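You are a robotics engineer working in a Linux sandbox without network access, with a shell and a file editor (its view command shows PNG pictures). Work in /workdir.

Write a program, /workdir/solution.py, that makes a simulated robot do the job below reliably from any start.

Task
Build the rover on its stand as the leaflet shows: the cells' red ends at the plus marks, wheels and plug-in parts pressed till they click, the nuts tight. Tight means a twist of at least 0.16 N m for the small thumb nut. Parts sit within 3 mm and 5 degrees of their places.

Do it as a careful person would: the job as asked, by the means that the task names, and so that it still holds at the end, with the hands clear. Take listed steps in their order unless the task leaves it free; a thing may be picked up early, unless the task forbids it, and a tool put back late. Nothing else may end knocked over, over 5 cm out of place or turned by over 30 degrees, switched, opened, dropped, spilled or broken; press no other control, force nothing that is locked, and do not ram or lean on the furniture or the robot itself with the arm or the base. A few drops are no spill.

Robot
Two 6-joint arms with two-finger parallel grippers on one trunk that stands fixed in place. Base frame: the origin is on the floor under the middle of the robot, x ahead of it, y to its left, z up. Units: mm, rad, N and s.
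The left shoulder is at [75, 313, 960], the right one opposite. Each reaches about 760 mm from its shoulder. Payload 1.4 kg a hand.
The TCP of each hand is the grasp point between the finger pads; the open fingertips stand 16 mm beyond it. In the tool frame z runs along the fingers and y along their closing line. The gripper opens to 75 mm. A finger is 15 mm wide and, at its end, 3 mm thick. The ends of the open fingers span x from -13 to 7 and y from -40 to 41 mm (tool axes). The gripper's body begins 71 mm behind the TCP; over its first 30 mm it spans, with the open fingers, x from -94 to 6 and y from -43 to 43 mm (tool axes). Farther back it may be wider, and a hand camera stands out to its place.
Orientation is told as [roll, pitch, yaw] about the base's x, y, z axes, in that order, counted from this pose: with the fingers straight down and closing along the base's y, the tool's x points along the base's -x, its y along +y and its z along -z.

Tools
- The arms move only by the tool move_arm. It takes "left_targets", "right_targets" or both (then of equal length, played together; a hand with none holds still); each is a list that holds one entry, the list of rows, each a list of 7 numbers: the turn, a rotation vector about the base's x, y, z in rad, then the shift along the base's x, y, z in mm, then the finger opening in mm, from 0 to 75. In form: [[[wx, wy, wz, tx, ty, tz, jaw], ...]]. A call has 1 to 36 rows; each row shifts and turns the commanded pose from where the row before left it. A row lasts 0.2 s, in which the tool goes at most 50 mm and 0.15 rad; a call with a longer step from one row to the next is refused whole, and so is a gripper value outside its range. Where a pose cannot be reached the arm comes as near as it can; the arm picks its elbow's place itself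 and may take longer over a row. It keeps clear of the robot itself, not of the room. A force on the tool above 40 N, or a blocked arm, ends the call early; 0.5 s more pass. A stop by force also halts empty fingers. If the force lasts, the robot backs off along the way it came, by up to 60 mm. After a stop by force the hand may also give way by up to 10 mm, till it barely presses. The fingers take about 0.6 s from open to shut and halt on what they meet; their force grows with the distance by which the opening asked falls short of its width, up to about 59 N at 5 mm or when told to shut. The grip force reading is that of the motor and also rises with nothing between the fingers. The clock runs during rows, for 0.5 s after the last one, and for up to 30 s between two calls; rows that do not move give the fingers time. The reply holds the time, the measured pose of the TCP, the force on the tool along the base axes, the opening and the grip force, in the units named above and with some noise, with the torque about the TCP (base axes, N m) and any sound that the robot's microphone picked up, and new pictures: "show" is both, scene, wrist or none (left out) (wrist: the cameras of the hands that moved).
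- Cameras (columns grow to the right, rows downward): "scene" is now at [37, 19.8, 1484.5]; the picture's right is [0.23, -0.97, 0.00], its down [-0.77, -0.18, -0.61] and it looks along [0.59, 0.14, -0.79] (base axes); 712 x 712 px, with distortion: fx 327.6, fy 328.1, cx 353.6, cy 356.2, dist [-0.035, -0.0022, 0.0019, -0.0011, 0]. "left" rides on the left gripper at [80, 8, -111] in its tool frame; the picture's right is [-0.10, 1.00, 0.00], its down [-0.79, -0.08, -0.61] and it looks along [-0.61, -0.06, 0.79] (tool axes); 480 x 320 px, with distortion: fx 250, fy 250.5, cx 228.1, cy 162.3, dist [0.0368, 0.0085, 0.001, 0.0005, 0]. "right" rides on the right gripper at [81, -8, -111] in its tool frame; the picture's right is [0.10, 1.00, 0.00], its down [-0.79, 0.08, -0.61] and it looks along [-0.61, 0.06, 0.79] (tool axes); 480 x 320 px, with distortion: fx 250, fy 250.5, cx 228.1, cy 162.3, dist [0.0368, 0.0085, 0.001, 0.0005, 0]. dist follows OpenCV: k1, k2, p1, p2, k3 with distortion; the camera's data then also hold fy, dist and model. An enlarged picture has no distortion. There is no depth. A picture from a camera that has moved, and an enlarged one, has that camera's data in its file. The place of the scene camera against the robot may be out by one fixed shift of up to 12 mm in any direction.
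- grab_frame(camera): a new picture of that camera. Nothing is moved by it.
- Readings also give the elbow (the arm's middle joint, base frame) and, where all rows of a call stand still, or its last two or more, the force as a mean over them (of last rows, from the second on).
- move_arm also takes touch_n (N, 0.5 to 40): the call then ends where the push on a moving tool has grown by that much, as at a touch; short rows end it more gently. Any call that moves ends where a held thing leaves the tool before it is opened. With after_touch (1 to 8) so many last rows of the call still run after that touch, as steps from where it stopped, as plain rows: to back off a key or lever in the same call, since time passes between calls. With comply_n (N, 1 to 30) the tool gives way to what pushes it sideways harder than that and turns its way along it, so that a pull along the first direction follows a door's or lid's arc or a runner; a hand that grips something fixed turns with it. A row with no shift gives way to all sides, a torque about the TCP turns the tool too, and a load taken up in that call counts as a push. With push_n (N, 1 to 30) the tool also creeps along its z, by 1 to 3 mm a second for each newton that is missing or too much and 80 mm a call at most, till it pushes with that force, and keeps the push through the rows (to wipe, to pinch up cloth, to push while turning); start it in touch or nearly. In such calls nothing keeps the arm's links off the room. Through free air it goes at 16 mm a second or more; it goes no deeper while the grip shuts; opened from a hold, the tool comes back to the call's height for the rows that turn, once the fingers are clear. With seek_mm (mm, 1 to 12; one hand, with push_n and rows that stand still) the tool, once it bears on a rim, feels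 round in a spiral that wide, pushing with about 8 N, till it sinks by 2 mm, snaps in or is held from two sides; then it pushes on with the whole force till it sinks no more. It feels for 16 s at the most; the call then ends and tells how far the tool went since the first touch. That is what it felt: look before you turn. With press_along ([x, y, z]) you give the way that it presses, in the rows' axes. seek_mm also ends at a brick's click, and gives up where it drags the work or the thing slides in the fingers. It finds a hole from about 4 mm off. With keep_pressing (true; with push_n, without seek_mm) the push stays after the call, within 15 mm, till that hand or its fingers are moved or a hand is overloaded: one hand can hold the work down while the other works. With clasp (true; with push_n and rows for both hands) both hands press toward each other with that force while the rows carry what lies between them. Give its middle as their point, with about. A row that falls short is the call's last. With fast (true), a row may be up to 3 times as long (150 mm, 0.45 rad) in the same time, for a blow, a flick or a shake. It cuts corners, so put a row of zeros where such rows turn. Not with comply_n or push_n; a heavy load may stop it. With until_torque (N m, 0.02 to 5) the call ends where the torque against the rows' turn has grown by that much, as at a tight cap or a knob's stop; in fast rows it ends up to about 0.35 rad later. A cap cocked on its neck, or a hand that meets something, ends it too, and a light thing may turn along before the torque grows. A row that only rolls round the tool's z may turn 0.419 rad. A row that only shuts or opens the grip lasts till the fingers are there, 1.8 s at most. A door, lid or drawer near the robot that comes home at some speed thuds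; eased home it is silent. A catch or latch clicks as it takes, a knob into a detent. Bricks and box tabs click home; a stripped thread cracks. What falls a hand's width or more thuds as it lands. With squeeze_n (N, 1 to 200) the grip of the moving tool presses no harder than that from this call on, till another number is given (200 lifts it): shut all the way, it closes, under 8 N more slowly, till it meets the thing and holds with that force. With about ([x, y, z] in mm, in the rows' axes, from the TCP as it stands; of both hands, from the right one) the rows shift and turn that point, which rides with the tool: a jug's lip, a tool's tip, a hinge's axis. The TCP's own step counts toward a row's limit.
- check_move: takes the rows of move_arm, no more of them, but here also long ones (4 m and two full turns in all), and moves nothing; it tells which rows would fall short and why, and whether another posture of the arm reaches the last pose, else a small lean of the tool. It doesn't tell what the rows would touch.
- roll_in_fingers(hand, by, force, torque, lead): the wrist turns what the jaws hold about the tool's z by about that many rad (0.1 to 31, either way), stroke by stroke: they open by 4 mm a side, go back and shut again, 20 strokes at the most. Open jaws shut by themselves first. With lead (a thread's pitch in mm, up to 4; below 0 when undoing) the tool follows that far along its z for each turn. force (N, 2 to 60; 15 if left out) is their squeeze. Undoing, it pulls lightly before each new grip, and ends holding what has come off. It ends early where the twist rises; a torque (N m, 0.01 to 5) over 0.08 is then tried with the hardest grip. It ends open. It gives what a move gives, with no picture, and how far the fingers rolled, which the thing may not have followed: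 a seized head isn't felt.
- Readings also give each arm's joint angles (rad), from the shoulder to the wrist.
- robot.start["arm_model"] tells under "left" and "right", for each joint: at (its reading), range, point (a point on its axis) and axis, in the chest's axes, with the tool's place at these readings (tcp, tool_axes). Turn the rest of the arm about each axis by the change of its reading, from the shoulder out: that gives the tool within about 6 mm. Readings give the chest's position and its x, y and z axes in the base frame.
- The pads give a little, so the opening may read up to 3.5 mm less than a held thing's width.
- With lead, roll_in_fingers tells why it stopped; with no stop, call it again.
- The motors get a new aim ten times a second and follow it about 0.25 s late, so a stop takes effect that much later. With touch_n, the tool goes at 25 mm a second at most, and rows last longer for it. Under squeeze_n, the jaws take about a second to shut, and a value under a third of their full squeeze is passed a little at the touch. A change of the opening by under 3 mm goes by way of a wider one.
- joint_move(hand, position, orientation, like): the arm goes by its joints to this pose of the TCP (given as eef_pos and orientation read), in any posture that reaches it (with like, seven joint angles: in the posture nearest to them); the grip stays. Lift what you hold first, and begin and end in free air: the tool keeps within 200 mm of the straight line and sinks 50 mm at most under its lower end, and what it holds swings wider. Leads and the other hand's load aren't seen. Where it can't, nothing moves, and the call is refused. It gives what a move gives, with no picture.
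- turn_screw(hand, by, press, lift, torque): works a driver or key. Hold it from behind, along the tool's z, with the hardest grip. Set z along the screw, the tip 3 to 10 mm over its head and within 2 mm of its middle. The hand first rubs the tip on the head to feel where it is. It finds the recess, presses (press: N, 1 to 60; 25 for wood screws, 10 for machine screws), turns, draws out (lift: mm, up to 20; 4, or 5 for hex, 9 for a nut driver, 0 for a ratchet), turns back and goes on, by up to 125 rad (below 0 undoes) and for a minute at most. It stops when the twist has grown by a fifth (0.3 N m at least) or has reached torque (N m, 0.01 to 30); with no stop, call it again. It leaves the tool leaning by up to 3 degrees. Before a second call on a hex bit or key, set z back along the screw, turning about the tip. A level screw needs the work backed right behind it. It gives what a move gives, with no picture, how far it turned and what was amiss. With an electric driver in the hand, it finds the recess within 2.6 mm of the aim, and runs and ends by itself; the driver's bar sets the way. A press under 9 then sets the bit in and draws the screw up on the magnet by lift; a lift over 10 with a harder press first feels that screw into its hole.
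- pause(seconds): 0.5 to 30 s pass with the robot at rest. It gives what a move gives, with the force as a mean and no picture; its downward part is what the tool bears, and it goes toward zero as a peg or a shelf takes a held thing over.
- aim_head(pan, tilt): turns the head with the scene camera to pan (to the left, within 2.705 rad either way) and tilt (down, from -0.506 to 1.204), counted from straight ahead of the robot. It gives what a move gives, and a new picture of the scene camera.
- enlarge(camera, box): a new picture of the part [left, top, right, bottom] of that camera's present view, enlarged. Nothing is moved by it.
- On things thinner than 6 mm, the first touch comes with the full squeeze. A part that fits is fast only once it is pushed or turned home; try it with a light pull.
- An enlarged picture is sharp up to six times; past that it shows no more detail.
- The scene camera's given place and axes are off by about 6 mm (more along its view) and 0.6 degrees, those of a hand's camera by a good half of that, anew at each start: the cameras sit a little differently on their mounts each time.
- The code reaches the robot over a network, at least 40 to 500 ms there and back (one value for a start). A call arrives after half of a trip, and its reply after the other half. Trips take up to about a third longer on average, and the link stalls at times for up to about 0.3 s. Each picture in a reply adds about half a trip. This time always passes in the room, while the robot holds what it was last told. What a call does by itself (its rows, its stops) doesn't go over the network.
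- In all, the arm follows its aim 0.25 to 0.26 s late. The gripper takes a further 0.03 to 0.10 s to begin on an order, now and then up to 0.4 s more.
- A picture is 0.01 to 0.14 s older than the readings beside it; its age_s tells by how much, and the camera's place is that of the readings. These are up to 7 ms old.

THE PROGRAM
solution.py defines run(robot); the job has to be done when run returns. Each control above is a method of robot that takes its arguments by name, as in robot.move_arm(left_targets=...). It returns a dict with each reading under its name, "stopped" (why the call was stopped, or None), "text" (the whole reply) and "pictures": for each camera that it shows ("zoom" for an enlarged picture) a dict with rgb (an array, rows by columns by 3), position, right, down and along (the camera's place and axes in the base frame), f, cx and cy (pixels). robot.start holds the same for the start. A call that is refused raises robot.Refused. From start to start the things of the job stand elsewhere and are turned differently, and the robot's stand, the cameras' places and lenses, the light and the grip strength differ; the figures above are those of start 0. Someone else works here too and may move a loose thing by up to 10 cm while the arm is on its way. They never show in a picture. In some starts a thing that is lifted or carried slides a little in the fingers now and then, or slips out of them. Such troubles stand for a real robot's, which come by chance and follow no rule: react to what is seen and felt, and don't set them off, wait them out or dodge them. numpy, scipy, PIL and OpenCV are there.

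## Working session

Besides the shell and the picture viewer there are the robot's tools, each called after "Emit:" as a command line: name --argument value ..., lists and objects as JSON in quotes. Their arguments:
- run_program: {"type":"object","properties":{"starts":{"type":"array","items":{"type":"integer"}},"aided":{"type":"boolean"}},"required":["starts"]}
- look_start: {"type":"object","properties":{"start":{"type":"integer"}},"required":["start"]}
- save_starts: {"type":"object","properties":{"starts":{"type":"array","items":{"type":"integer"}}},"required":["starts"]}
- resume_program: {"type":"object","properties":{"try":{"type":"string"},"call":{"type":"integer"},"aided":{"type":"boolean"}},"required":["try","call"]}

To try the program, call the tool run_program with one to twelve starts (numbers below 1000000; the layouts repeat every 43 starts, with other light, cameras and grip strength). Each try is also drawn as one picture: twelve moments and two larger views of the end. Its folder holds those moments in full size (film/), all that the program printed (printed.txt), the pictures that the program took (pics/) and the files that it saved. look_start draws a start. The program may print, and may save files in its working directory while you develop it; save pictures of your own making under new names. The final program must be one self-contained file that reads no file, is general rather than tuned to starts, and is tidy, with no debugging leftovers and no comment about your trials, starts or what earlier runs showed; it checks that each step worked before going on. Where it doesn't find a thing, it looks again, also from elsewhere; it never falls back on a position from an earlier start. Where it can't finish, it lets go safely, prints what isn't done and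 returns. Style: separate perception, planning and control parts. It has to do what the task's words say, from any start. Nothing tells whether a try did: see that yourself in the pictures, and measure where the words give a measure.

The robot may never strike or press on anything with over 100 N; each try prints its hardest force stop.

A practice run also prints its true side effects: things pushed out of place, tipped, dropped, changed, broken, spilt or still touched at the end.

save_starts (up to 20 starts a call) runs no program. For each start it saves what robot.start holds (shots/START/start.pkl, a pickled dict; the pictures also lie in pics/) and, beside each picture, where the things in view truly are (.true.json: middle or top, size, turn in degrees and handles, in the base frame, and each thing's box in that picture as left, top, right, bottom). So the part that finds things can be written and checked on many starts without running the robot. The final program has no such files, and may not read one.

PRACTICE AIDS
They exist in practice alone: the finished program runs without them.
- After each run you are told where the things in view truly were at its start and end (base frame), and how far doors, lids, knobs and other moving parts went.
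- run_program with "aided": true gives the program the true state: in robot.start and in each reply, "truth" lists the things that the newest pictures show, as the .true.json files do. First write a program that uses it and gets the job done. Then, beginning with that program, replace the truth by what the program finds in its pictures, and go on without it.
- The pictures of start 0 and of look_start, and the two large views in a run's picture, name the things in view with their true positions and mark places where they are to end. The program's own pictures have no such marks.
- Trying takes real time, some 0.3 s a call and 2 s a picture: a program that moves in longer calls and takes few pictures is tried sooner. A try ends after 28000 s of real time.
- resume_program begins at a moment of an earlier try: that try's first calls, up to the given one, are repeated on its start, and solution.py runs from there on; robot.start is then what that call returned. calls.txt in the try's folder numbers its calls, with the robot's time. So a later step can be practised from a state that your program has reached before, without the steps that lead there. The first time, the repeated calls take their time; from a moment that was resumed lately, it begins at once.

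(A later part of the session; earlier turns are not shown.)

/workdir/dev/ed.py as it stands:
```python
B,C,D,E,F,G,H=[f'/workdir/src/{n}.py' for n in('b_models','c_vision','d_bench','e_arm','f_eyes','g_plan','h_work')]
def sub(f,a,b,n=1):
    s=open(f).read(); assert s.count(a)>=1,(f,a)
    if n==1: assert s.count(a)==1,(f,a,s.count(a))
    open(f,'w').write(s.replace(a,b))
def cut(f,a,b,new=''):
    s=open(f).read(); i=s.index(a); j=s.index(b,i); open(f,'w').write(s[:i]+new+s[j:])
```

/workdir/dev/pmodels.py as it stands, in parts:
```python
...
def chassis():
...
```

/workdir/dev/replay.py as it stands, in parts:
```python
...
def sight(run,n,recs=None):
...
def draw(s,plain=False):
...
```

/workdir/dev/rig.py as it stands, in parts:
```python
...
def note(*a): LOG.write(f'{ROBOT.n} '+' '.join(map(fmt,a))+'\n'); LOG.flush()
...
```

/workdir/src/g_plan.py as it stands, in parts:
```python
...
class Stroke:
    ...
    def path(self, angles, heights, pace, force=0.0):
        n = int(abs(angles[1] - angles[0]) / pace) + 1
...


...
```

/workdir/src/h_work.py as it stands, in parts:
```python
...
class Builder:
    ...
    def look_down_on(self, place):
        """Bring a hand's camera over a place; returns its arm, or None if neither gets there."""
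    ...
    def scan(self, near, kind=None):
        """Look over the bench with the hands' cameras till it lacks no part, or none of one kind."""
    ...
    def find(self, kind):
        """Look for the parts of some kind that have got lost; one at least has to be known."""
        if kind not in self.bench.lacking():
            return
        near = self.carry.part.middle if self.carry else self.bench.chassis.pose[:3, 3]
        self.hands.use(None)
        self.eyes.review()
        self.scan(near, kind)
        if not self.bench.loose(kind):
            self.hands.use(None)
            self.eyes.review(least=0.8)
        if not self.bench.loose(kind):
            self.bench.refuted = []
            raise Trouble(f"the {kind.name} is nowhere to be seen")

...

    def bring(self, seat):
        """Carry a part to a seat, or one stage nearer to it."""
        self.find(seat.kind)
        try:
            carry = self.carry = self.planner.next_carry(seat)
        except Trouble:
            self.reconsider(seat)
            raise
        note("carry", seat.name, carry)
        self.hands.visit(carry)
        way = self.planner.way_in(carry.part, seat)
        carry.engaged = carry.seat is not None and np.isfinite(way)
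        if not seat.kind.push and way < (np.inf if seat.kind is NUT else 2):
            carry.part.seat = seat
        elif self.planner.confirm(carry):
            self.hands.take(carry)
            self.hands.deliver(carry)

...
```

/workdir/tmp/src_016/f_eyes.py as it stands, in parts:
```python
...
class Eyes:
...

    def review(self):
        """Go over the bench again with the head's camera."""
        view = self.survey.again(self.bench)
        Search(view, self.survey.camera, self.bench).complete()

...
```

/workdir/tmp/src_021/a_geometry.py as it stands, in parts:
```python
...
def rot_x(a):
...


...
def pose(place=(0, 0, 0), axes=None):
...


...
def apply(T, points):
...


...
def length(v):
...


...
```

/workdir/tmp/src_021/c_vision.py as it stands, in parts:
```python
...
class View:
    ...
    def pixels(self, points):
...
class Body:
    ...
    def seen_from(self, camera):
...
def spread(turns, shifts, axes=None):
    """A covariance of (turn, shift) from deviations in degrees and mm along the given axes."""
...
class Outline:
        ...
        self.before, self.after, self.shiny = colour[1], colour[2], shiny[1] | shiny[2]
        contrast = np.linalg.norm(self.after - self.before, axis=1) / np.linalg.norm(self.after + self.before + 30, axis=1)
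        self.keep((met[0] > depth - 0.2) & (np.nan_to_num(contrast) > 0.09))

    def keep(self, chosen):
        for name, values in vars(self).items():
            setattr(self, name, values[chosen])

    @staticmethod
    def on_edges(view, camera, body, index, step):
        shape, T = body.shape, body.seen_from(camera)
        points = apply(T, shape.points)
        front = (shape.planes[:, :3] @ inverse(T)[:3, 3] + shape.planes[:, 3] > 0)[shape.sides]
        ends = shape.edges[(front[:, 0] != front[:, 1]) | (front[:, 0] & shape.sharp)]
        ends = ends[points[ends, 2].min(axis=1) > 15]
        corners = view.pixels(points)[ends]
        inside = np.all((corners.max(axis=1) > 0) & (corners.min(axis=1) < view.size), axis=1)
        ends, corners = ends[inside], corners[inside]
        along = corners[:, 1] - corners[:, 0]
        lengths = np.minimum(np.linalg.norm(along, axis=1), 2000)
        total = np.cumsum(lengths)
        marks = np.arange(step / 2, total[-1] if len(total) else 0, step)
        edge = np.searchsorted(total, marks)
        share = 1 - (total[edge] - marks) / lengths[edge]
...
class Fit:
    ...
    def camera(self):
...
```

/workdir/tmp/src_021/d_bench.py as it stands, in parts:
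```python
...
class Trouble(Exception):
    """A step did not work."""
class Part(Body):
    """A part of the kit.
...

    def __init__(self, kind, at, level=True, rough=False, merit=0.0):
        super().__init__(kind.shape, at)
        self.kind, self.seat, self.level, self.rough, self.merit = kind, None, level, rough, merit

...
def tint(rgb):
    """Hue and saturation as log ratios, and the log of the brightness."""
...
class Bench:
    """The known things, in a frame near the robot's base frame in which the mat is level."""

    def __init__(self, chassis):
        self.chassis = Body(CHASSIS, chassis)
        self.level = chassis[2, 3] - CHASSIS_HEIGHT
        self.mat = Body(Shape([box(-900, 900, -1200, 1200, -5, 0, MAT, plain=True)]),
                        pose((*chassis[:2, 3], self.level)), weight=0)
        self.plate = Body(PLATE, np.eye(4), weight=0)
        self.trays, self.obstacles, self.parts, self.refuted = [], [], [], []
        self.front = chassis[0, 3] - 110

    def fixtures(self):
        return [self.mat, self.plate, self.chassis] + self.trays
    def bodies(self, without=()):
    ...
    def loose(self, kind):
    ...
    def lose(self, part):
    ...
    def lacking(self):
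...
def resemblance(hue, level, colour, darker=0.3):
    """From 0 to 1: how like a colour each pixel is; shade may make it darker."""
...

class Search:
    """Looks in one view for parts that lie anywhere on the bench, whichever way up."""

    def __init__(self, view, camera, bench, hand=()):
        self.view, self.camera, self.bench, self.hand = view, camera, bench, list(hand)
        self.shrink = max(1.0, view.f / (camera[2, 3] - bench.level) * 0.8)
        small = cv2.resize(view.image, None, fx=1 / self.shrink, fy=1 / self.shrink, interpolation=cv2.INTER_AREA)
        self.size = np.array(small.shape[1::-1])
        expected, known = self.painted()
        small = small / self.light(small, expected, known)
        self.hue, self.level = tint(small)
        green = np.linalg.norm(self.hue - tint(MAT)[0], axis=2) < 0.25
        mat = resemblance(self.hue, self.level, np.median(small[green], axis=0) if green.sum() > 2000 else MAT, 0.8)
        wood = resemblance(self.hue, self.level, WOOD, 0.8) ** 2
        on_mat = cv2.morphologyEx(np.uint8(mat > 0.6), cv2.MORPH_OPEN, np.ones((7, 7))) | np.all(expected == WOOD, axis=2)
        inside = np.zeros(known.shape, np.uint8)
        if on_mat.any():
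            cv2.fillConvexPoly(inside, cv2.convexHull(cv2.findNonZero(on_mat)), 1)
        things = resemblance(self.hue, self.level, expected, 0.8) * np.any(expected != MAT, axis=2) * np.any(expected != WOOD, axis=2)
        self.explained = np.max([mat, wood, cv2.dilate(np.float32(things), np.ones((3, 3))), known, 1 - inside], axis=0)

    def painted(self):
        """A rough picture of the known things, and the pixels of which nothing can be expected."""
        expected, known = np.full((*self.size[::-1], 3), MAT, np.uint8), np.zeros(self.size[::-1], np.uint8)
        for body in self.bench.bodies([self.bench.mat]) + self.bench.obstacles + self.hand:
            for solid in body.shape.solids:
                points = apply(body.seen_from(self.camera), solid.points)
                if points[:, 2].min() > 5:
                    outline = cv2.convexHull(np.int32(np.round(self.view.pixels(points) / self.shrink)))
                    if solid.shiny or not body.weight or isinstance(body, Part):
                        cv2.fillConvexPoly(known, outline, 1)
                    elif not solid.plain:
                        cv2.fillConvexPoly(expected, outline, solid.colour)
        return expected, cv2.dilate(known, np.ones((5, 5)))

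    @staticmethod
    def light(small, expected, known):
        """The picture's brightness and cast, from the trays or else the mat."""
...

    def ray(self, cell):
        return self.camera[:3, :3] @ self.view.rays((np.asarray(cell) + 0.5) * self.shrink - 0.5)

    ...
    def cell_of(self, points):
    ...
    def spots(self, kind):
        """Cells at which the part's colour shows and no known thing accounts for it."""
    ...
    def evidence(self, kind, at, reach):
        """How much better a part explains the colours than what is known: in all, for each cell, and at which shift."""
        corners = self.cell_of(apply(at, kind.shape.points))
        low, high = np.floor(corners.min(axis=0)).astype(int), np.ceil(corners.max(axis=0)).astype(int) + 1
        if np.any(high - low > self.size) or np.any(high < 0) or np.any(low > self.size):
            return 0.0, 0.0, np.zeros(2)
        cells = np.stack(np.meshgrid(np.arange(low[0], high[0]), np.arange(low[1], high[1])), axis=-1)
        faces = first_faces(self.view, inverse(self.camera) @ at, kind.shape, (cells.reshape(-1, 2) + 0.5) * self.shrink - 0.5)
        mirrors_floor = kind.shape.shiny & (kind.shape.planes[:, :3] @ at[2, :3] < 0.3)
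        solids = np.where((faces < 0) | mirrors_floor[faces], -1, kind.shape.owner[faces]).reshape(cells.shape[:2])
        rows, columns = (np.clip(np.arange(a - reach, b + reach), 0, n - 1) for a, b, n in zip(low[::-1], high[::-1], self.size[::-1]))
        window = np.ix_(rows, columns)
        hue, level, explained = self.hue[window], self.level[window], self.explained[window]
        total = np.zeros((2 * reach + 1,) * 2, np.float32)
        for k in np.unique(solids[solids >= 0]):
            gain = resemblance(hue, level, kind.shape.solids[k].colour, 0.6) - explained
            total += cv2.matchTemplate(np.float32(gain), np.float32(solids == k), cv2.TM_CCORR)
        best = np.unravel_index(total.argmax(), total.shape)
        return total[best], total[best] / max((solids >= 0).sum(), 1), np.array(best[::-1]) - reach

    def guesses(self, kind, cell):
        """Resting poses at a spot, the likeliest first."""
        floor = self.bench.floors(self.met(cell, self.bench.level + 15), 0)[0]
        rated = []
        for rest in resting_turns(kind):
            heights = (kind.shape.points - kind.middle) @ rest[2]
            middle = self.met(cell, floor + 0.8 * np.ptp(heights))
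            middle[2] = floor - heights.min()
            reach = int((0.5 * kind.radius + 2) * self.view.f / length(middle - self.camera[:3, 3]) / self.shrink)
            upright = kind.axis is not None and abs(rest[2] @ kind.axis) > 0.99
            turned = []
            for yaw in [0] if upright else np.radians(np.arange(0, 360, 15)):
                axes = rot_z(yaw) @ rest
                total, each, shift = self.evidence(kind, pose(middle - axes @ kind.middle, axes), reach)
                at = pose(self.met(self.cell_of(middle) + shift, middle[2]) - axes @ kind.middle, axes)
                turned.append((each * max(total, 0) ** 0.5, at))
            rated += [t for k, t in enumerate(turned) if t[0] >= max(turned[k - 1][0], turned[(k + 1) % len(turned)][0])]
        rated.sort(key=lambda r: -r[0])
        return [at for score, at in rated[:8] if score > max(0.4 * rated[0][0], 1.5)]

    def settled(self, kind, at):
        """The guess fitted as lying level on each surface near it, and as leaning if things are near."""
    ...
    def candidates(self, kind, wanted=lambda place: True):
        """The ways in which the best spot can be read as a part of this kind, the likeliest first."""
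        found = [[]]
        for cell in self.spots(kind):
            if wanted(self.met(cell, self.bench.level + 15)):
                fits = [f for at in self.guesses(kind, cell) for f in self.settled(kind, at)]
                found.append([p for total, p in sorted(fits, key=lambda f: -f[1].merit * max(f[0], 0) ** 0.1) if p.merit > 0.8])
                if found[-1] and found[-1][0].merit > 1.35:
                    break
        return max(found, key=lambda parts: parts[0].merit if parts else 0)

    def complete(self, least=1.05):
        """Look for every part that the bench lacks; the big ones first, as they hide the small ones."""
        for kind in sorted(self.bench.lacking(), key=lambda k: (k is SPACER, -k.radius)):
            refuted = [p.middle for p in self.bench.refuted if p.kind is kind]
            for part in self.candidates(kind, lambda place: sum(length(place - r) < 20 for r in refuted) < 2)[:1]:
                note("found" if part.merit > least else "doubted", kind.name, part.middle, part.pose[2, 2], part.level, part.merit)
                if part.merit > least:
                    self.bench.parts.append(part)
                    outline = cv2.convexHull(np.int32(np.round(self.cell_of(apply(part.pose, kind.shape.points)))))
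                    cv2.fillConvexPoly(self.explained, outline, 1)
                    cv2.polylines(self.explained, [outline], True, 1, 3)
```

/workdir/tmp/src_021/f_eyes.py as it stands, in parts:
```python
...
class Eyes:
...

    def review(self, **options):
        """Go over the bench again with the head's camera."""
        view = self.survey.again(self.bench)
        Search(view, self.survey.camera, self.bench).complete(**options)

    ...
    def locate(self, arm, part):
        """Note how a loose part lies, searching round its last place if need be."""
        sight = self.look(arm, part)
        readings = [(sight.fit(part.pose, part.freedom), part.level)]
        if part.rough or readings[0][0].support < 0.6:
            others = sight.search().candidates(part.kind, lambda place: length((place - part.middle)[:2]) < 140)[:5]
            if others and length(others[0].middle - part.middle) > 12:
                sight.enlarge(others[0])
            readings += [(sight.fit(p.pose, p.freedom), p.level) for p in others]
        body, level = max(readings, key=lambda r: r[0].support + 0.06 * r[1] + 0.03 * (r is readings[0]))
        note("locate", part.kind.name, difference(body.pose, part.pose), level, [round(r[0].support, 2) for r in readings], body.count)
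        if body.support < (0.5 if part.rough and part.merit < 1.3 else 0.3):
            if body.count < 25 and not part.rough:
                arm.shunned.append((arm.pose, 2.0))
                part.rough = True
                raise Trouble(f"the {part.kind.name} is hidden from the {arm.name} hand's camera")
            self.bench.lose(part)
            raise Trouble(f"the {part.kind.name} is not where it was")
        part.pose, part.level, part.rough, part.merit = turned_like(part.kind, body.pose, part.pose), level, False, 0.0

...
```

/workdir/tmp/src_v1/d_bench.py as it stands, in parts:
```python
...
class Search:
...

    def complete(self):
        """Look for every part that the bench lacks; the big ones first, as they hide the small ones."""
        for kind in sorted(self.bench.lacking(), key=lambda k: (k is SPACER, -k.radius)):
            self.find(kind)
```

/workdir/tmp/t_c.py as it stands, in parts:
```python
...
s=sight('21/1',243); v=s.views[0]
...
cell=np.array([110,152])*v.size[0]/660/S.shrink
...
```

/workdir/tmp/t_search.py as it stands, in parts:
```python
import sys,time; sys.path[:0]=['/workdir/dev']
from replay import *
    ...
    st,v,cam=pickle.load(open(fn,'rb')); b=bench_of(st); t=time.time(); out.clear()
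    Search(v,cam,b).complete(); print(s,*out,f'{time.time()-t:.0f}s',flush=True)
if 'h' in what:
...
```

```bash
cd /workdir; cat > tmp/e3.py <<'EOF'
import sys; sys.path[:0]=['/workdir/dev']
from ed import *
cut(D,'''        expected, known = self.painted()''','''    @staticmethod
    def light''','''        expected, known = self.painted()
        small = small / self.light(small, expected, known)
        small = small / self.shade(small, expected, known)[..., None]
        self.hue, self.level = tint(small)
        green = np.linalg.norm(self.hue - tint(MAT)[0], axis=2) < 0.25
        mat = resemblance(self.hue, self.level, np.median(small[green], axis=0) if green.sum() > 2000 else MAT, 0.8)
        wood = resemblance(self.hue, self.level, WOOD, 0.8) ** 2
        on_mat = cv2.morphologyEx(np.uint8(mat > 0.6), cv2.MORPH_OPEN, np.ones((7, 7))) | np.all(expected == WOOD, axis=2)
        self.inside = np.zeros(known.shape, np.uint8)
        if on_mat.any():
            cv2.fillConvexPoly(self.inside, cv2.convexHull(cv2.findNonZero(on_mat)), 1)
        things = resemblance(self.hue, self.level, expected, 0.8) * np.any(expected != MAT, axis=2) * np.any(expected != WOOD, axis=2)
        self.explained = np.max([mat, wood, cv2.dilate(np.float32(things), np.ones((3, 3))), known, 1 - self.inside], axis=0)

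    def painted(self):
        """A rough picture of the known things, and the pixels of which nothing can be expected."""
        expected, known = np.full((*self.size[::-1], 3), MAT, np.uint8), np.zeros(self.size[::-1], np.uint8)
        for body in self.bench.bodies([self.bench.mat]) + self.bench.obstacles + self.hand:
            for solid in sorted(body.shape.solids, key=lambda s: s.points[:, 2].max()):
                points = before_lens(apply(body.seen_from(self.camera), solid.points))
                if len(points):
                    outline = cv2.convexHull(np.int32(np.round(self.view.pixels(points) / self.shrink)))
                    if solid.shiny or not body.weight or isinstance(body, Part):
                        cv2.fillConvexPoly(known, outline, 1)
                    elif not solid.plain:
                        cv2.fillConvexPoly(expected, outline, solid.colour)
        return expected, cv2.dilate(known, np.ones((5, 5)))

''')
sub(D,'''    def ray(self, cell):''','''    @staticmethod
    def shade(small, expected, known):
        """The share of the full light that falls on the mat round each cell."""
        mat = np.all(expected == MAT, axis=2) & (known == 0) & (np.linalg.norm(tint(small)[0] - tint(MAT)[0], axis=2) < 0.25)
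        light, weight = (cv2.GaussianBlur(np.float32(v), (0, 0), 12) + 0.05 for v in (mat * small[..., 1] / MAT[1], mat))
        return np.clip(light / weight, 0.4, 1)

    def ray(self, cell):''')
sub(D,'''class Search:''','''def before_lens(points):
    """Points that span the part of a convex solid that lies before the camera."""
    front, back = points[points[:, 2] > 20][:, None], points[points[:, 2] <= 20]
    crossings = front + (back - front) * (front[..., 2:] - 20) / (front - back)[..., 2:]
    return np.vstack([front[:, 0], crossings.reshape(-1, 3)])


class Search:''')
sub(D,'''        hue, level, explained = self.hue[window], self.level[window], self.explained[window]
''','''        hue, level, explained, inside = self.hue[window], self.level[window], self.explained[window], self.inside[window]
''')
sub(D,'''            gain = resemblance(hue, level, kind.shape.solids[k].colour, 0.6) - explained
''','''            gain = (resemblance(hue, level, kind.shape.solids[k].colour, 0.6) - explained) * inside
''')
sub(D,"sum(length(place - r) < 20 for r in refuted) < 2","sum(length(place - r) < 30 for r in refuted) < 2")
EOF
python3 tmp/e3.py; export OMP_NUM_THREADS=1; python3 tmp/t_search.py s > tmp/new_s.txt 2>&1 & python3 tmp/t_search.py h > tmp/new_h.txt 2>&1; wait; cat tmp/new_s.txt; grep ":" tmp/new_h.txt; python3 tmp/t_c.py | tail -12 | head -3
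```

```text
0 f:caster(379,24,763|1.0,1)1.82 f:spacer(617,316,774|1.0,1)1.26 f:spacer(539,316,774|1.0,1)1.16 f:spacer(391,354,756|-0.0,1)1.12 2s
1 f:caster(202,138,777|1.0,1)1.87 f:spacer(376,273,778|1.0,1)1.35 f:spacer(497,312,778|1.0,1)1.42 f:spacer(328,314,778|1.0,1)1.33 2s
3 f:caster(229,128,762|1.0,1)1.89 f:spacer(550,292,763|1.0,1)1.39 f:spacer(497,159,773|1.0,1)1.32 f:spacer(467,286,773|1.0,1)1.30 2s
4 f:contro(285,-424,752|1.0,1)1.19 f:line s(284,231,753|1.0,1)1.60 f:caster(622,-29,756|1.0,1)1.80 f:spacer(618,232,757|1.0,1)1.34 f:spacer(572,228,767|1.0,1)1.25 f:spacer(536,205,767|1.0,1)1.16 6s
5 f:caster(516,50,769|1.0,1)1.72 f:spacer(594,202,760|1.0,1)1.40 f:spacer(420,182,770|1.0,1)1.33 2s
6 f:caster(486,112,757|1.0,1)1.63 f:spacer(599,196,768|1.0,1)1.36 f:spacer(615,294,768|1.0,1)1.33 f:spacer(659,308,750|-0.0,1)1.07 3s
9 f:caster(598,104,776|1.0,1)1.59 f:spacer(642,271,777|1.0,1)1.37 f:spacer(679,275,767|1.0,1)1.36 f:spacer(530,239,777|1.0,1)1.25 2s
10 f:caster(660,171,754|0.3,1)1.62 f:spacer(320,348,756|1.0,1)1.41 f:spacer(571,260,766|1.0,1)1.37 f:spacer(674,293,756|1.0,1)1.30 1s
11 f:caster(278,65,759|1.0,1)1.70 f:spacer(481,296,770|1.0,1)1.30 f:spacer(406,331,770|1.0,1)1.21 d:spacer(542,351,752|0.0,1)1.01 3s
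12 f:caster(381,249,775|1.0,1)1.67 f:spacer(653,329,766|1.0,1)1.33 f:spacer(667,295,766|1.0,1)1.32 f:spacer(705,300,766|1.0,1)1.24 2s
13 f:caster(318,202,755|1.0,1)1.83 f:spacer(517,193,766|1.0,1)1.35 f:spacer(698,206,756|1.0,1)1.31 f:spacer(617,216,766|1.0,1)1.25 2s
14 f:caster(302,147,767|1.0,1)1.67 f:spacer(498,105,768|1.0,1)1.35 f:spacer(557,212,758|1.0,1)1.32 f:spacer(480,227,768|1.0,1)1.28 2s
21/1 243 d:caster(165,108,767|1.0,1)0.84 1s
21/1 376 d:caster(168,109,767|1.0,1)0.83 1s
21/4 160 f:line s(283,232,752|1.0,0)1.09 2s
21/11 28 d:spacer(492,318,770|1.0,1)0.85 1s
21/11 30 d:spacer(468,223,770|1.0,1)0.98 1s
21/11 32 d:spacer(467,170,760|1.0,1)1.01 1s
21/11 34 d:spacer(542,352,752|-0.0,1)0.98 1s
21/11 37 d:spacer(340,-278,760|1.0,1)0.94 0s
21/11 40 d:spacer(442,361,770|1.0,1)0.82 1s
21/11 43 d:spacer(245,-392,760|1.0,1)1.00 1s
21/11 48 f:spacer(542,351,752|-0.0,1)1.16 0s
21/1 47 f:line s(167,376,765|1.0,1)1.37 1s
level 754.3739205914525 front 181.56734933029009 chassis [359.57  28.66 789.77] cam [ 300.99   56.08 1005.56] [480 320]
[155.7  112.61 767.37] 1.0
[((np.int64(92), np.int64(112)), array([165., 104., 769.])), ((np.int64(81), np.int64(101)), array([164., 118., 769.])), ((np.int64(413), np.int64(305)), array([ 320., -299.,  769.])), ((np.int64(380), np.int64(46)), array([409.,  -0., 769.])), ((np.int64(394), np.int64(75)), array([409., -29., 769.])), ((np.int64(388), np.int64(61)), array([409., -15., 769.]))]
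```

View /workdir/tmp/ex.png

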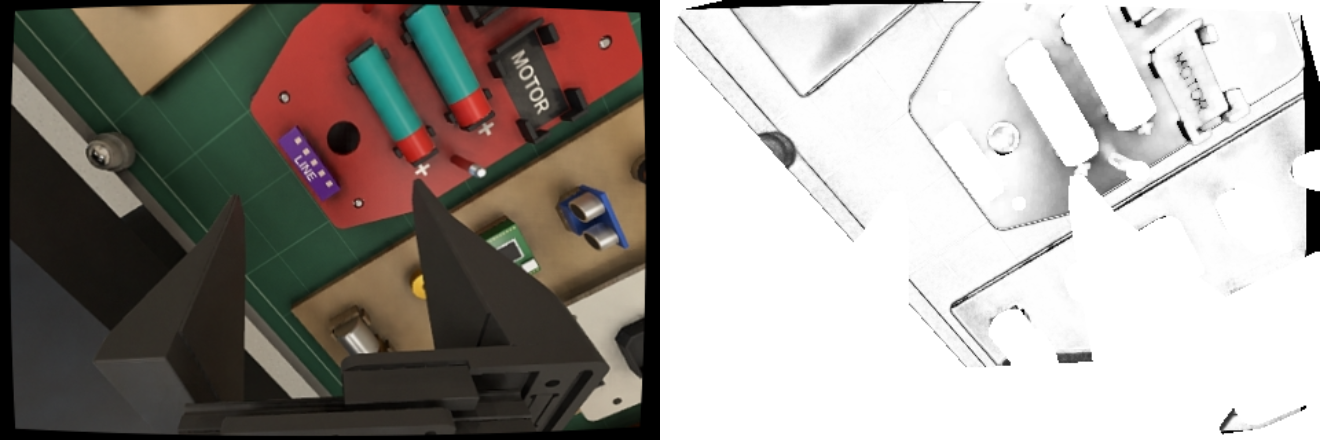

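```bash
cd /workdir; cat > tmp/t_c2.py <<'EOF'
import sys; sys.path[:0]=['/workdir/dev']
from replay import *
ims=[]
for n in map(int,sys.argv[1:]):
    s=sight('21/1',n); v=s.views[0]
    S=Search(v,s.camera,s.bench,s.hand)
    c=S.cell_of(np.array([160,110,767.]))
    print(n,'cell',c,'gain',S.level[int(c[1]),int(c[0])])
    for cell in S.spots(CASTER):
        if length(S.met(cell,767)-(160,110,767))>25: continue
        for at in S.guesses(CASTER,cell):
            for tot,p in S.settled(CASTER,at):
                print('  ',cell,round(at[2,2],2),p.middle,round(p.pose[2,2],2),round(p.merit,2),round(float(tot)),'each',round(float(S.evidence(CASTER,p.pose,0)[1]),2))
    x,y=c.astype(int); im=np.pad(v.image,((40,40),(40,40),(0,0)))[y:y+80,x:x+80]; ims.append(cv2.resize(np.uint8(np.clip(im*1.6,0,255)),(400,400),interpolation=cv2.INTER_CUBIC))
cv2.imwrite('tmp/ex.png',np.hstack(ims)[...,::-1])
EOF
python3 tmp/t_c2.py 243 247 376 382
```

```text
243 cell [ 85.24 110.1 ] gain 5.015405
   (np.int64(92), np.int64(112)) 1.0 [164.95 107.69 767.48] 1.0 0.84 144 each 0.22
   (np.int64(92), np.int64(112)) 0.0 [160.86 112.25 767.67] -0.01 0.66 131 each 0.22
   (np.int64(92), np.int64(112)) 0.0 [161.83 110.39 767.75] 0.0 0.67 115 each 0.2
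   (np.int64(92), np.int64(112)) 0.0 [162.74 108.08 767.74] 0.0 0.78 111 each 0.18
   (np.int64(92), np.int64(112)) 0.0 [163.08 110.07 767.72] -0.0 0.64 107 each 0.17
   (np.int64(92), np.int64(112)) 0.33 [161.63 110.66 766.62] 0.33 0.54 123 each 0.2
   (np.int64(92), np.int64(112)) 0.33 [162.72 108.72 766.61] 0.33 0.74 100 each 0.16
   (np.int64(81), np.int64(101)) 0.0 [157.64 112.85 767.77] 0.0 0.66 111 each 0.19
   (np.int64(81), np.int64(101)) 1.0 [164.94 107.57 767.48] 1.0 0.81 143 each 0.22
   (np.int64(81), np.int64(101)) 0.33 [161.2 110.  766.6] 0.33 0.56 121 each 0.2
   (np.int64(81), np.int64(101)) 0.33 [161.91 110.95 766.62] 0.33 0.54 114 each 0.19
   (np.int64(81), np.int64(101)) 0.0 [162.69 109.89 767.7 ] -0.0 0.71 108 each 0.2
   (np.int64(81), np.int64(101)) 0.33 [158.63 110.41 766.63] 0.33 0.77 119 each 0.18
   (np.int64(81), np.int64(101)) 0.0 [159.47 110.99 767.74] -0.0 0.59 95 each 0.16
   (np.int64(81), np.int64(101)) 0.0 [161.56 109.89 767.75] 0.0 0.7 111 each 0.18
247 cell [ 78.52 289.65] gain 4.571161
376 cell [ 86.16 110.56] gain 5.0792212
   (np.int64(91), np.int64(112)) 0.0 [158.67 113.08 767.79] 0.0 0.57 113 each 0.19
   (np.int64(91), np.int64(112)) 1.0 [165.04 107.67 767.48] 1.0 0.75 139 each 0.21
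   (np.int64(91), np.int64(112)) 0.0 [160.25 109.54 767.74] -0.0 0.66 129 each 0.21
   (np.int64(91), np.int64(112)) 0.33 [161.68 110.83 766.62] 0.33 0.65 123 each 0.2
   (np.int64(91), np.int64(112)) 0.0 [160.72 113.86 767.77] 0.0 0.58 95 each 0.15
   (np.int64(91), np.int64(112)) 0.33 [159.63 108.89 766.61] 0.33 0.56 102 each 0.17
   (np.int64(91), np.int64(112)) 0.33 [160.34 108.05 766.63] 0.33 0.63 91 each 0.14
   (np.int64(91), np.int64(112)) 0.0 [162.55 111.22 767.69] -0.0 0.61 96 each 0.18
   (np.int64(81), np.int64(100)) 1.0 [167.88 109.19 767.45] 1.0 0.83 116 each 0.18
   (np.int64(81), np.int64(100)) 0.0 [158.59 113.15 767.79] 0.0 0.63 113 each 0.19
   (np.int64(81), np.int64(100)) 0.0 [162.95 109.16 767.75] 0.0 0.45 96 each 0.19
   (np.int64(81), np.int64(100)) 0.33 [159.53 110.68 766.63] 0.33 0.65 121 each 0.2
   (np.int64(81), np.int64(100)) 0.33 [159.92 113.31 766.62] 0.33 0.6 107 each 0.18
   (np.int64(81), np.int64(100)) 0.33 [159.94 112.39 766.59] 0.33 0.64 112 each 0.17
   (np.int64(81), np.int64(100)) 0.33 [153.69 116.04 766.59] 0.33 0.66 129 each 0.16
382 cell [ 51.38 302.79] gain 4.766936
```

View /workdir/tmp/ex.png

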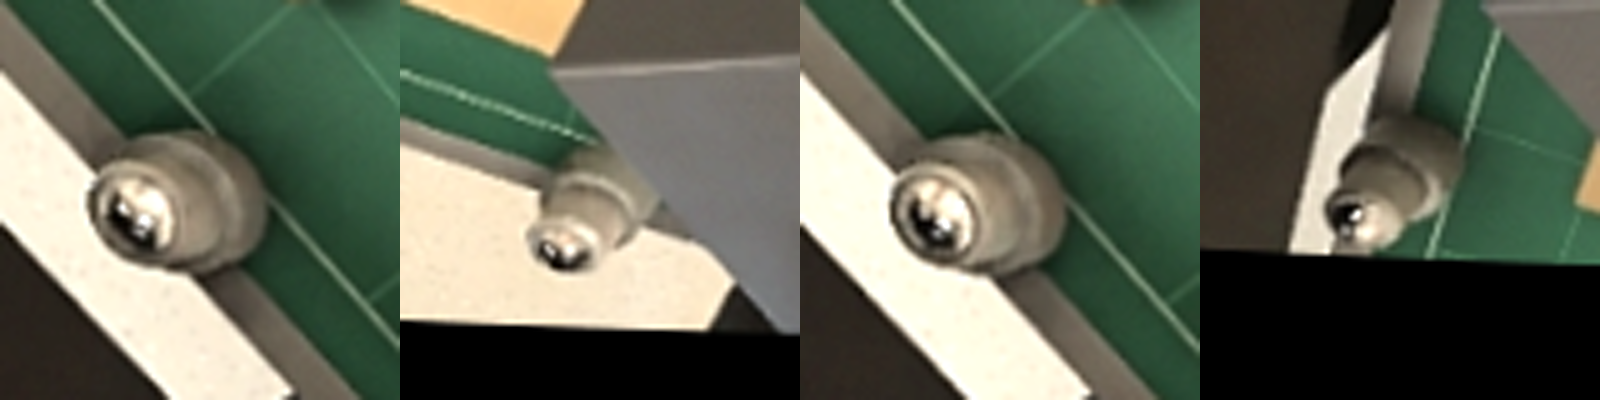

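```bash
cd /workdir; cat > tmp/e4.py <<'EOF'
import sys; sys.path[:0]=['/workdir/dev']
from ed import *
sub(D,'''            rated += [t for k, t in enumerate(turned) if t[0] >= max(turned[k - 1][0], turned[(k + 1) % len(turned)][0])]
        rated.sort(key=lambda r: -r[0])
''','''            peaks = [t for k, t in enumerate(turned) if t[0] >= max(turned[k - 1][0], turned[(k + 1) % len(turned)][0])]
            rated += sorted(peaks, key=lambda r: -r[0])[:4 if kind.axis is None else 3]
        rated.sort(key=lambda r: -r[0])
''')
EOF
python3 tmp/e4.py; python3 tmp/t_c2.py 243 376 | grep -v " 0.33 \[\| 0.0 \["; python3 - <<'EOF'
import sys; sys.path[:0]=['/workdir/dev']
from replay import *
s=sight('21/1',243); s.part=Part(CASTER,np.eye(4)); s.bench.parts.append(s.part)
for x,y in ((156,112),(160,110),(164,108)):
    b=s.fit(pose((x,y,s.bench.level+26.2),rot_x(np.pi)),spread((1.5,1.5,10),(4,4,.5))); print(b.pose[:3,3],b.support,b.count)
s.part.pose=b.pose; s.fits=[]
im=draw(s)[0]; cv2.imwrite('tmp/ex.png',cv2.resize(im[70:150,40:130,::-1],None,fx=6,fy=6))
EOF
```

```text
243 cell [ 85.24 110.1 ] gain 5.015405
   (np.int64(92), np.int64(112)) 1.0 [164.95 107.69 767.48] 1.0 0.84 144 each 0.22
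   (np.int64(81), np.int64(101)) 1.0 [164.94 107.57 767.48] 1.0 0.81 143 each 0.22
376 cell [ 86.16 110.56] gain 5.0792212
   (np.int64(91), np.int64(112)) 1.0 [165.04 107.67 767.48] 1.0 0.75 139 each 0.21
   (np.int64(81), np.int64(100)) 1.0 [167.88 109.19 767.45] 1.0 0.83 116 each 0.18
[154.11 113.39 780.59] 0.926829268292683 39
[158.86 111.64 780.59] 0.7560975609756098 39
[163.03 110.12 780.58] 0.6829268292682927 39
```

```bash
cd /workdir; sed -n 140,335p src/c_vision.py
```

```text
        contrast = np.linalg.norm(self.after - self.before, axis=1) / np.linalg.norm(self.after + self.before + 30, axis=1)
        self.keep((met[0] > depth - 0.2) & (np.nan_to_num(contrast) > 0.09))

    def keep(self, chosen):
        for name, values in vars(self).items():
            setattr(self, name, values[chosen])

    @staticmethod
    def on_edges(view, camera, body, index, step):
        shape, T = body.shape, body.seen_from(camera)
        points = apply(T, shape.points)
        front = (shape.planes[:, :3] @ inverse(T)[:3, 3] + shape.planes[:, 3] > 0)[shape.sides]
        ends = shape.edges[(front[:, 0] != front[:, 1]) | (front[:, 0] & shape.sharp)]
        ends = ends[points[ends, 2].min(axis=1) > 15]
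        corners = view.pixels(points)[ends]
        inside = np.all((corners.max(axis=1) > 0) & (corners.min(axis=1) < view.size), axis=1)
        ends, corners = ends[inside], corners[inside]
        along = corners[:, 1] - corners[:, 0]
        lengths = np.minimum(np.linalg.norm(along, axis=1), 2000)
        total = np.cumsum(lengths)
        marks = np.arange(step / 2, total[-1] if len(total) else 0, step)
        edge = np.searchsorted(total, marks)
        share = 1 - (total[edge] - marks) / lengths[edge]
        local = shape.points[ends[edge, 0]] * (1 - share[:, None]) + shape.points[ends[edge, 1]] * share[:, None]
        seen = apply(T, local)
        pixel = view.pixels(seen)
        good = view.holds(pixel, 3)
        normal = unit(along[edge] @ [[0, 1], [-1, 0]])
        return [v[good] for v in (np.full(len(edge), index), ends[edge], share, local, pixel, normal, seen[:, 2])]

    def light(self, view):
        """Scale the expected colours to the picture's brightness and cast."""
        seen = view.colours(np.stack([self.pixel - 3 * self.normal, self.pixel + 3 * self.normal]), 1.0)
        gain = (seen.mean(axis=(0, 1)) + 5) / (np.mean(self.before + self.after, axis=0) / 2 + 5)
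        gain = np.clip(gain / gain.mean(), 0.9, 1.1) * gain.mean()
        self.before, self.after = self.before * gain, self.after * gain

    def likeness(self, before, after):
        """From 0 to 1: how well colour steps, an array for each point, match the expected ones."""
        wanted = (self.after - self.before)[:, None]
        step = after - before
        size = np.linalg.norm(step, axis=2) + 1e-3
        agreement = np.sum(step * unit(wanted), axis=2) / size
        agreement = np.where(self.shiny[:, None], np.maximum(agreement, 0.75), np.maximum(agreement, 0))
        strength = size / (size + 0.25 * np.linalg.norm(wanted, axis=2) + 3)
        miss = 0
        for seen, expected in ((before, self.before), (after, self.after)):
            ratio = np.log((seen + 20) / (expected[:, None] + 20))
            level = ratio.mean(axis=2, keepdims=True)
            miss = miss + np.sum((ratio - level) ** 2, axis=2) / 0.3 + level[..., 0] ** 2 / 1.2
        return agreement ** 2 * strength / (1 + miss * np.where(self.shiny, 0.3, 1.0)[:, None])

    def search(self, view, reach, blur):
        """For each point the three likeliest edges along its normal: their offsets and likeness."""
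        pace = blur / 2 if blur > 1 else 0.5
        n = int(np.ceil(reach / pace)) + 4
        offsets = np.arange(-n, n + 1) * pace
        line = self.pixel[:, None] + offsets[:, None] * self.normal[:, None]
        tangent = (self.normal @ [[0, 1], [-1, 0]])[:, None] * max(1.2, blur)
        profile = sum(view.colours(line + k * tangent, blur) for k in (-1, 0, 1)) / 3
        slope = np.linalg.norm(profile[:, 4:-2] - profile[:, 2:-4], axis=2)
        left, middle, right = slope[:, :-2], slope[:, 1:-1], slope[:, 2:]
        peak = (middle > left) & (middle >= right) & view.holds(line[:, 4:-4], 2)
        score = self.likeness(profile[:, 1:-7], profile[:, 7:-1]) * peak
        place = offsets[4:-4] + pace * np.where(peak, 0.5 * (left - right) / np.minimum(left - 2 * middle + right, -1e-6), 0)
        best = np.argsort(-score, axis=1)[:, :3]
        return np.take_along_axis(place, best, 1), np.take_along_axis(score, best, 1)

    def best_shift(self, view, reach, chosen=slice(None)):
        """The shift in pixels that lays the chosen points best on the picture's edges, and how well."""
        pace = max(1.5, reach / 14)
        grid = np.arange(-reach, reach + 0.1, pace)
        shifts = np.stack(np.meshgrid(grid, grid), axis=-1).reshape(-1, 2)
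        shifts = shifts[np.linalg.norm(shifts, axis=1) <= reach * 1.1]
        part = object.__new__(Outline)
        vars(part).update(vars(self))
        part.keep(chosen)
        part.keep(slice(None, None, 1 + len(part.pixel) // 250))
        if not len(part.pixel):
            return np.zeros(2), 0.0
        at, across = part.pixel[:, None] + shifts, part.normal[:, None] * max(1.5, pace * 0.8)
        blur = round(pace * 0.5, 1)
        score = part.likeness(view.colours(at - across, blur), view.colours(at + across, blur)).mean(axis=0)
        best = np.argmax(score * (1 - 0.1 * np.sum(shifts ** 2, axis=1) / reach ** 2))
        return shifts[best], score[best]


class Fit:
    """Moves a camera and the loose bodies before it until their edges lie on those of the views."""

    EDGE_NOISE = 0.8

    def __init__(self, views, camera, camera_spread, bodies):
        self.views, self.bodies = views, bodies
        self.eye = Body(None, camera, camera_spread)
        self.free = [b for b in [self.eye] + bodies if b.spread is not None]
        self.priors = [(b.pose, np.linalg.inv(b.spread)) for b in self.free]
        self.outlines = []

    @property
    def camera(self):
        return self.eye.pose

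    def slide(self, reach, body=None):
        """Coarse search: turn the camera, or shift one body, to the best place within reach pixels."""
        view = self.views[0]
        outline = Outline(view, self.camera, self.bodies, 6, 2)
        moving = [i for i, b in enumerate(self.bodies) if (body in (b, b.leader) if body else not b.riding)]
        if len(outline.pixel) < 5:
            return self
        outline.light(view)
        du, dv = outline.best_shift(view, reach, np.isin(outline.body, moving))[0] / view.f
        if body is None:
            self.eye.pose = self.camera @ pose(axes=turn([dv, -du, 0]))
        else:
            shift = np.array([du, dv, 0]) * body.seen_from(self.camera)[2, 3]
            self.move(body, np.r_[0, 0, 0, shift if body.riding else self.camera[:3, :3] @ shift])
        return self

    def move(self, body, step):
        origin = body.pose[:3, 3]
        change = pose(origin + step[3:], turn(step[:3])) @ pose(-origin)
        for other in [self.eye] + self.bodies:
            if body in (other, other.leader):
                other.pose = change @ other.pose

    def refine(self, reaches=(12, 6, 3, 2)):
        for reach in reaches:
            blur = 2.0 if reach > 10 else 1.2 if reach > 5 else 0.6
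            self.outlines = []
            for view in self.views:
                outline = Outline(view, self.camera, self.bodies, 5 if reach < 5 else 8, 1 + blur)
                if len(outline.pixel) >= 5:
                    outline.light(view)
                    outline.offsets, outline.scores = outline.search(view, reach + 1, blur)
                    self.outlines.append((view, outline))
            if not self.outlines:
                break
            for scale in np.geomspace(reach * 0.7, max(reach * 0.2, 0.7), 4):
                self.descend(scale)
        self.judge()
        return self

    def residuals(self, view, outline, scale):
        """For each point: how far it lies from its edge, its weight, and its place before the camera."""
        frames = np.array([b.seen_from(self.camera) for b in self.bodies])[outline.body]
        seen = np.einsum("nij,nj->ni", frames[:, :3, :3], outline.local) + frames[:, :3, 3]
        moved = np.sum((view.pixels(seen) - outline.pixel) * outline.normal, axis=1)
        gaps = outline.offsets - moved[:, None]
        weights = outline.scores / (1 + (gaps / scale) ** 2) ** 2
        best = weights.argmax(axis=1)[:, None]
        return np.take_along_axis(gaps, best, 1)[:, 0], np.take_along_axis(weights, best, 1)[:, 0], seen

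    def descend(self, scale):
        size = 6 * len(self.free)
        matrix, vector = np.zeros((size, size)), np.zeros(size)
        for view, outline in self.outlines:
            gap, weight, seen = self.residuals(view, outline, scale)
            weight = weight * np.array([b.weight for b in self.bodies])[outline.body] / max(self.EDGE_NOISE, scale) ** 2
            slope = np.c_[outline.normal, -np.sum(outline.normal * seen[:, :2], axis=1) / seen[:, 2]] * view.f / seen[:, 2:]
            world, world_slope = apply(self.camera, seen), slope @ self.camera[:3, :3].T
            jacobian = np.zeros((len(gap), size))
            for k, free in enumerate(self.free):
                if free is self.eye:
                    moves, sign = [not b.riding for b in self.bodies], -1
                else:
                    moves, sign = [free in (b, b.leader) for b in self.bodies], 1
                rows = np.array(moves)[outline.body]
                point, g = (seen[rows], slope[rows]) if free.riding else (world[rows], world_slope[rows])
                jacobian[rows, 6 * k:6 * k + 6] = sign * np.c_[np.cross(point - free.pose[:3, 3], g), g]
            matrix += jacobian.T @ (jacobian * weight[:, None])
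            vector += jacobian.T @ (gap * weight)
        for k, (free, (expected, firmness)) in enumerate(zip(self.free, self.priors)):
            block = slice(6 * k, 6 * k + 6)
            matrix[block, block] += firmness
            vector[block] += firmness @ difference(expected, free.pose)
        doubt = np.linalg.inv(matrix)
        step = doubt @ vector
        for k, free in enumerate(self.free):
            block = slice(6 * k, 6 * k + 6)
            self.move(free, step[block])
            free.doubt = doubt[block, block]

    def judge(self):
        """Tell each body how many edge points it showed and what share of them the pictures bear out."""
        owners, hits = [np.zeros(0, int)], [np.zeros(0, bool)]
        for view, outline in self.outlines:
            gap, weight, _ = self.residuals(view, outline, 2.0)
            owners.append(outline.body)
            hits.append((np.abs(gap) < 1.2 + view.f / 1500) & (weight > 0.1))
        owners, hits = np.concatenate(owners), np.concatenate(hits)
        for index, body in enumerate(self.bodies):
            own = hits[owners == index]
            body.count, body.support = len(own), own.sum() / (len(own) + 2)
        fixed = hits[~np.array([b.riding for b in self.bodies], bool)[owners]]
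        self.eye.count, self.eye.support = len(fixed), fixed.sum() / (len(fixed) + 2)
```

```bash
cd /workdir; cat > tmp/e5.py <<'EOF'
import sys; sys.path[:0]=['/workdir/dev']
from ed import *
sub(D,'''                turned.append((each * max(total, 0) ** 0.5, at))
''','''                turned.append((each * max(total, 0) ** 0.5, upright, at))
''')
sub(D,'''        return [at for score, at in rated[:8] if score > max(0.4 * rated[0][0], 1.5)]
''','''        return [at for k, (score, upright, at) in enumerate(rated)
                if rated[0][0] > 1.5 and (upright or k < 8 and score > max(0.4 * rated[0][0], 1.5))]
''')
sub(D,"if p.merit > 0.8])","if p.merit > 0.7])")
cut(D,'''    def complete(self, least=1.05):''','''                    outline = cv2.convexHull(np.int32(np.round(self.cell_of''','''    def complete(self):
        """Look for every part that the bench lacks; the big ones first, as they hide the small ones."""
        for kind in sorted(self.bench.lacking(), key=lambda k: (k is SPACER, -k.radius)):
            refuted = [p.middle for p in self.bench.refuted if p.kind is kind]
            for part in self.candidates(kind, lambda place: sum(length(place - r) < 30 for r in refuted) < 2)[:1]:
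                note("found" if part.merit > Part.LIKELY else "doubted", kind.name, part.middle, part.pose[2, 2], part.level, part.merit)
                if part.merit < Part.LIKELY:
                    self.bench.suspects.append(part)
                else:
                    self.bench.parts.append(part)
''')
sub(D,'''    def __init__(self, kind, at, level=True, rough=False, merit=0.0):''','''    LIKELY, SURE = 1.05, 1.3

    def __init__(self, kind, at, level=True, rough=False, merit=0.0):''')
sub(D,'''        self.trays, self.obstacles, self.parts, self.refuted = [], [], [], []
''','''        self.trays, self.obstacles, self.parts, self.suspects, self.refuted = [], [], [], [], []
''')
sub(D,'''    """The known things, in a frame near the robot's base frame in which the mat is level."""
''','''    """The known things, in a frame near the robot's base frame in which the mat is level.

    suspects are things that may be parts; refuted ones were taken for parts till they were seen from near.
    """
''')
sub(F,'''    def review(self, **options):''','''    def review(self):''')
sub(F,'''complete(**options)''','''complete()''')
sub(F,'''            readings += [(sight.fit(p.pose, p.freedom), p.level) for p in others]
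''','''            readings += [(sight.fit(p.pose, p.freedom), p.level) for p in others]
            if max(body.support for body, _ in readings) < 0.5:
                readings.append((sight.fit(part.pose, spread(10, 4), (16, 8, 4)), False))
''')
sub(F,'''        if body.support < (0.5 if part.rough and part.merit < 1.3 else 0.3):
''','''        needed = 0.3 if not part.rough or part.merit > Part.SURE else 0.7 if 0 < part.merit < Part.LIKELY else 0.5
        if body.support < max(needed, 0.5 * (body is not readings[0][0])):
''')
cut(H,'''        self.hands.use(None)
        self.eyes.review()
''','''    def bring(self''','''        self.bench.suspects = []
        self.hands.use(None)
        self.eyes.review()
        self.scan(near, kind)
        for part in sorted(self.bench.suspects, key=lambda p: -p.merit):
            if part.kind is kind and not self.bench.loose(kind):
                self.bench.parts.append(part)
                with contextlib.suppress(Trouble):
                    self.inspect(part)
        if not self.bench.loose(kind):
            self.bench.refuted = []
            raise Trouble(f"the {kind.name} is nowhere to be seen")

    def inspect(self, part):
        """Look at a loose part from near, as if for the first time."""
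        part.rough, arm = True, self.look_down_on(part.middle)
        if arm is None:
            self.bench.lose(part)
        else:
            self.eyes.locate(arm, part)

    def reconsider(self, seat):
        """Look again at the loose parts that belong in a seat or seem to lie in its way."""
        place = (self.bench.chassis.pose @ seat.pose)[:3, 3]
        for part in list(self.bench.parts):
            if part.seat is None and (part.kind is seat.kind or part.rough and length(part.middle - place) < 120):
                self.inspect(part)

''')
EOF
python3 tmp/e5.py; export OMP_NUM_THREADS=1; python3 tmp/t_c2.py 243 376 | grep -v " 0.33 \[\| 0.0 \["; python3 tmp/t_search.py s > tmp/new_s.txt 2>&1 & python3 tmp/t_search.py h > tmp/new_h.txt 2>&1; wait; cat tmp/new_s.txt; grep ":" tmp/new_h.txt
```

```text
243 cell [ 85.24 110.1 ] gain 5.015405
   (np.int64(92), np.int64(112)) 1.0 [164.95 107.69 767.48] 1.0 0.84 144 each 0.22
   (np.int64(92), np.int64(112)) -1.0 [161.67 112.18 767.51] -1.0 0.62 37 each 0.07
   (np.int64(81), np.int64(101)) 1.0 [164.94 107.57 767.48] 1.0 0.81 143 each 0.22
   (np.int64(81), np.int64(101)) -1.0 [158.59 111.97 767.49] -1.0 0.81 77 each 0.15
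376 cell [ 86.16 110.56] gain 5.0792212
   (np.int64(91), np.int64(112)) 1.0 [165.04 107.67 767.48] 1.0 0.75 139 each 0.21
   (np.int64(91), np.int64(112)) -1.0 [158.7  111.64 767.48] -1.0 0.77 83 each 0.16
   (np.int64(81), np.int64(100)) 1.0 [167.88 109.19 767.45] 1.0 0.83 116 each 0.18
   (np.int64(81), np.int64(100)) -1.0 [158.55 112.28 767.5 ] -1.0 0.72 75 each 0.14
0 f:caster(379,24,763|1.0,1)1.82 f:spacer(617,316,774|1.0,1)1.26 f:spacer(539,316,774|1.0,1)1.16 f:spacer(391,354,756|-0.0,1)1.12 2s
1 f:caster(202,138,777|1.0,1)1.87 f:spacer(376,273,778|1.0,1)1.35 f:spacer(497,312,778|1.0,1)1.42 f:spacer(328,314,778|1.0,1)1.33 2s
3 f:caster(229,128,762|1.0,1)1.89 f:spacer(550,292,763|1.0,1)1.39 f:spacer(497,159,773|1.0,1)1.32 f:spacer(467,286,773|1.0,1)1.30 2s
4 f:contro(285,-424,752|1.0,1)1.19 f:line s(284,231,753|1.0,1)1.60 f:caster(622,-29,756|1.0,1)1.80 f:spacer(618,232,757|1.0,1)1.34 f:spacer(572,228,767|1.0,1)1.25 f:spacer(536,205,767|1.0,1)1.16 6s
5 f:caster(516,50,769|1.0,1)1.72 f:spacer(594,202,760|1.0,1)1.40 f:spacer(420,182,770|1.0,1)1.33 2s
6 f:caster(486,112,757|1.0,1)1.63 f:spacer(599,196,768|1.0,1)1.36 f:spacer(615,294,768|1.0,1)1.33 f:spacer(659,308,750|-0.0,1)1.07 2s
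9 f:caster(598,104,776|1.0,1)1.59 f:spacer(642,271,777|1.0,1)1.37 f:spacer(679,275,767|1.0,1)1.36 f:spacer(530,239,777|1.0,1)1.25 2s
10 f:caster(660,171,754|0.3,1)1.62 f:spacer(320,348,756|1.0,1)1.41 f:spacer(571,260,766|1.0,1)1.37 f:spacer(674,293,756|1.0,1)1.30 1s
11 f:caster(278,65,759|1.0,1)1.70 f:spacer(481,296,770|1.0,1)1.30 f:spacer(406,331,770|1.0,1)1.21 d:spacer(542,351,752|0.0,1)1.01 3s
12 f:caster(381,249,775|1.0,1)1.67 f:spacer(653,329,766|1.0,1)1.33 f:spacer(667,295,766|1.0,1)1.32 f:spacer(705,300,766|1.0,1)1.24 2s
13 f:caster(318,202,755|1.0,1)1.83 f:spacer(517,193,766|1.0,1)1.35 f:spacer(698,206,756|1.0,1)1.31 f:spacer(617,216,766|1.0,1)1.25 2s
14 f:caster(302,147,767|1.0,1)1.67 f:spacer(498,105,768|1.0,1)1.35 f:spacer(557,212,758|1.0,1)1.32 f:spacer(480,227,768|1.0,1)1.28 2s
21/1 243 d:caster(165,108,767|1.0,1)0.84 1s
21/1 265 d:caster(161,109,767|1.0,1)0.81 1s
21/1 376 d:caster(168,109,767|1.0,1)0.83 1s
21/4 160 f:line s(283,232,752|1.0,0)1.09 2s
21/11 28 d:spacer(492,318,770|1.0,1)0.85 1s
21/11 30 d:spacer(468,223,770|1.0,1)0.98 1s
21/11 32 d:spacer(467,170,760|1.0,1)1.01 1s
21/11 34 d:spacer(542,352,752|-0.0,1)0.98 1s
21/11 37 d:spacer(340,-278,760|1.0,1)0.94 0s
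21/11 40 d:spacer(442,361,770|1.0,1)0.82 1s
21/11 43 d:spacer(245,-392,760|1.0,1)1.00 1s
21/11 48 f:spacer(542,351,752|-0.0,1)1.16 0s
21/1 47 f:line s(167,376,765|1.0,1)1.37 1s
```

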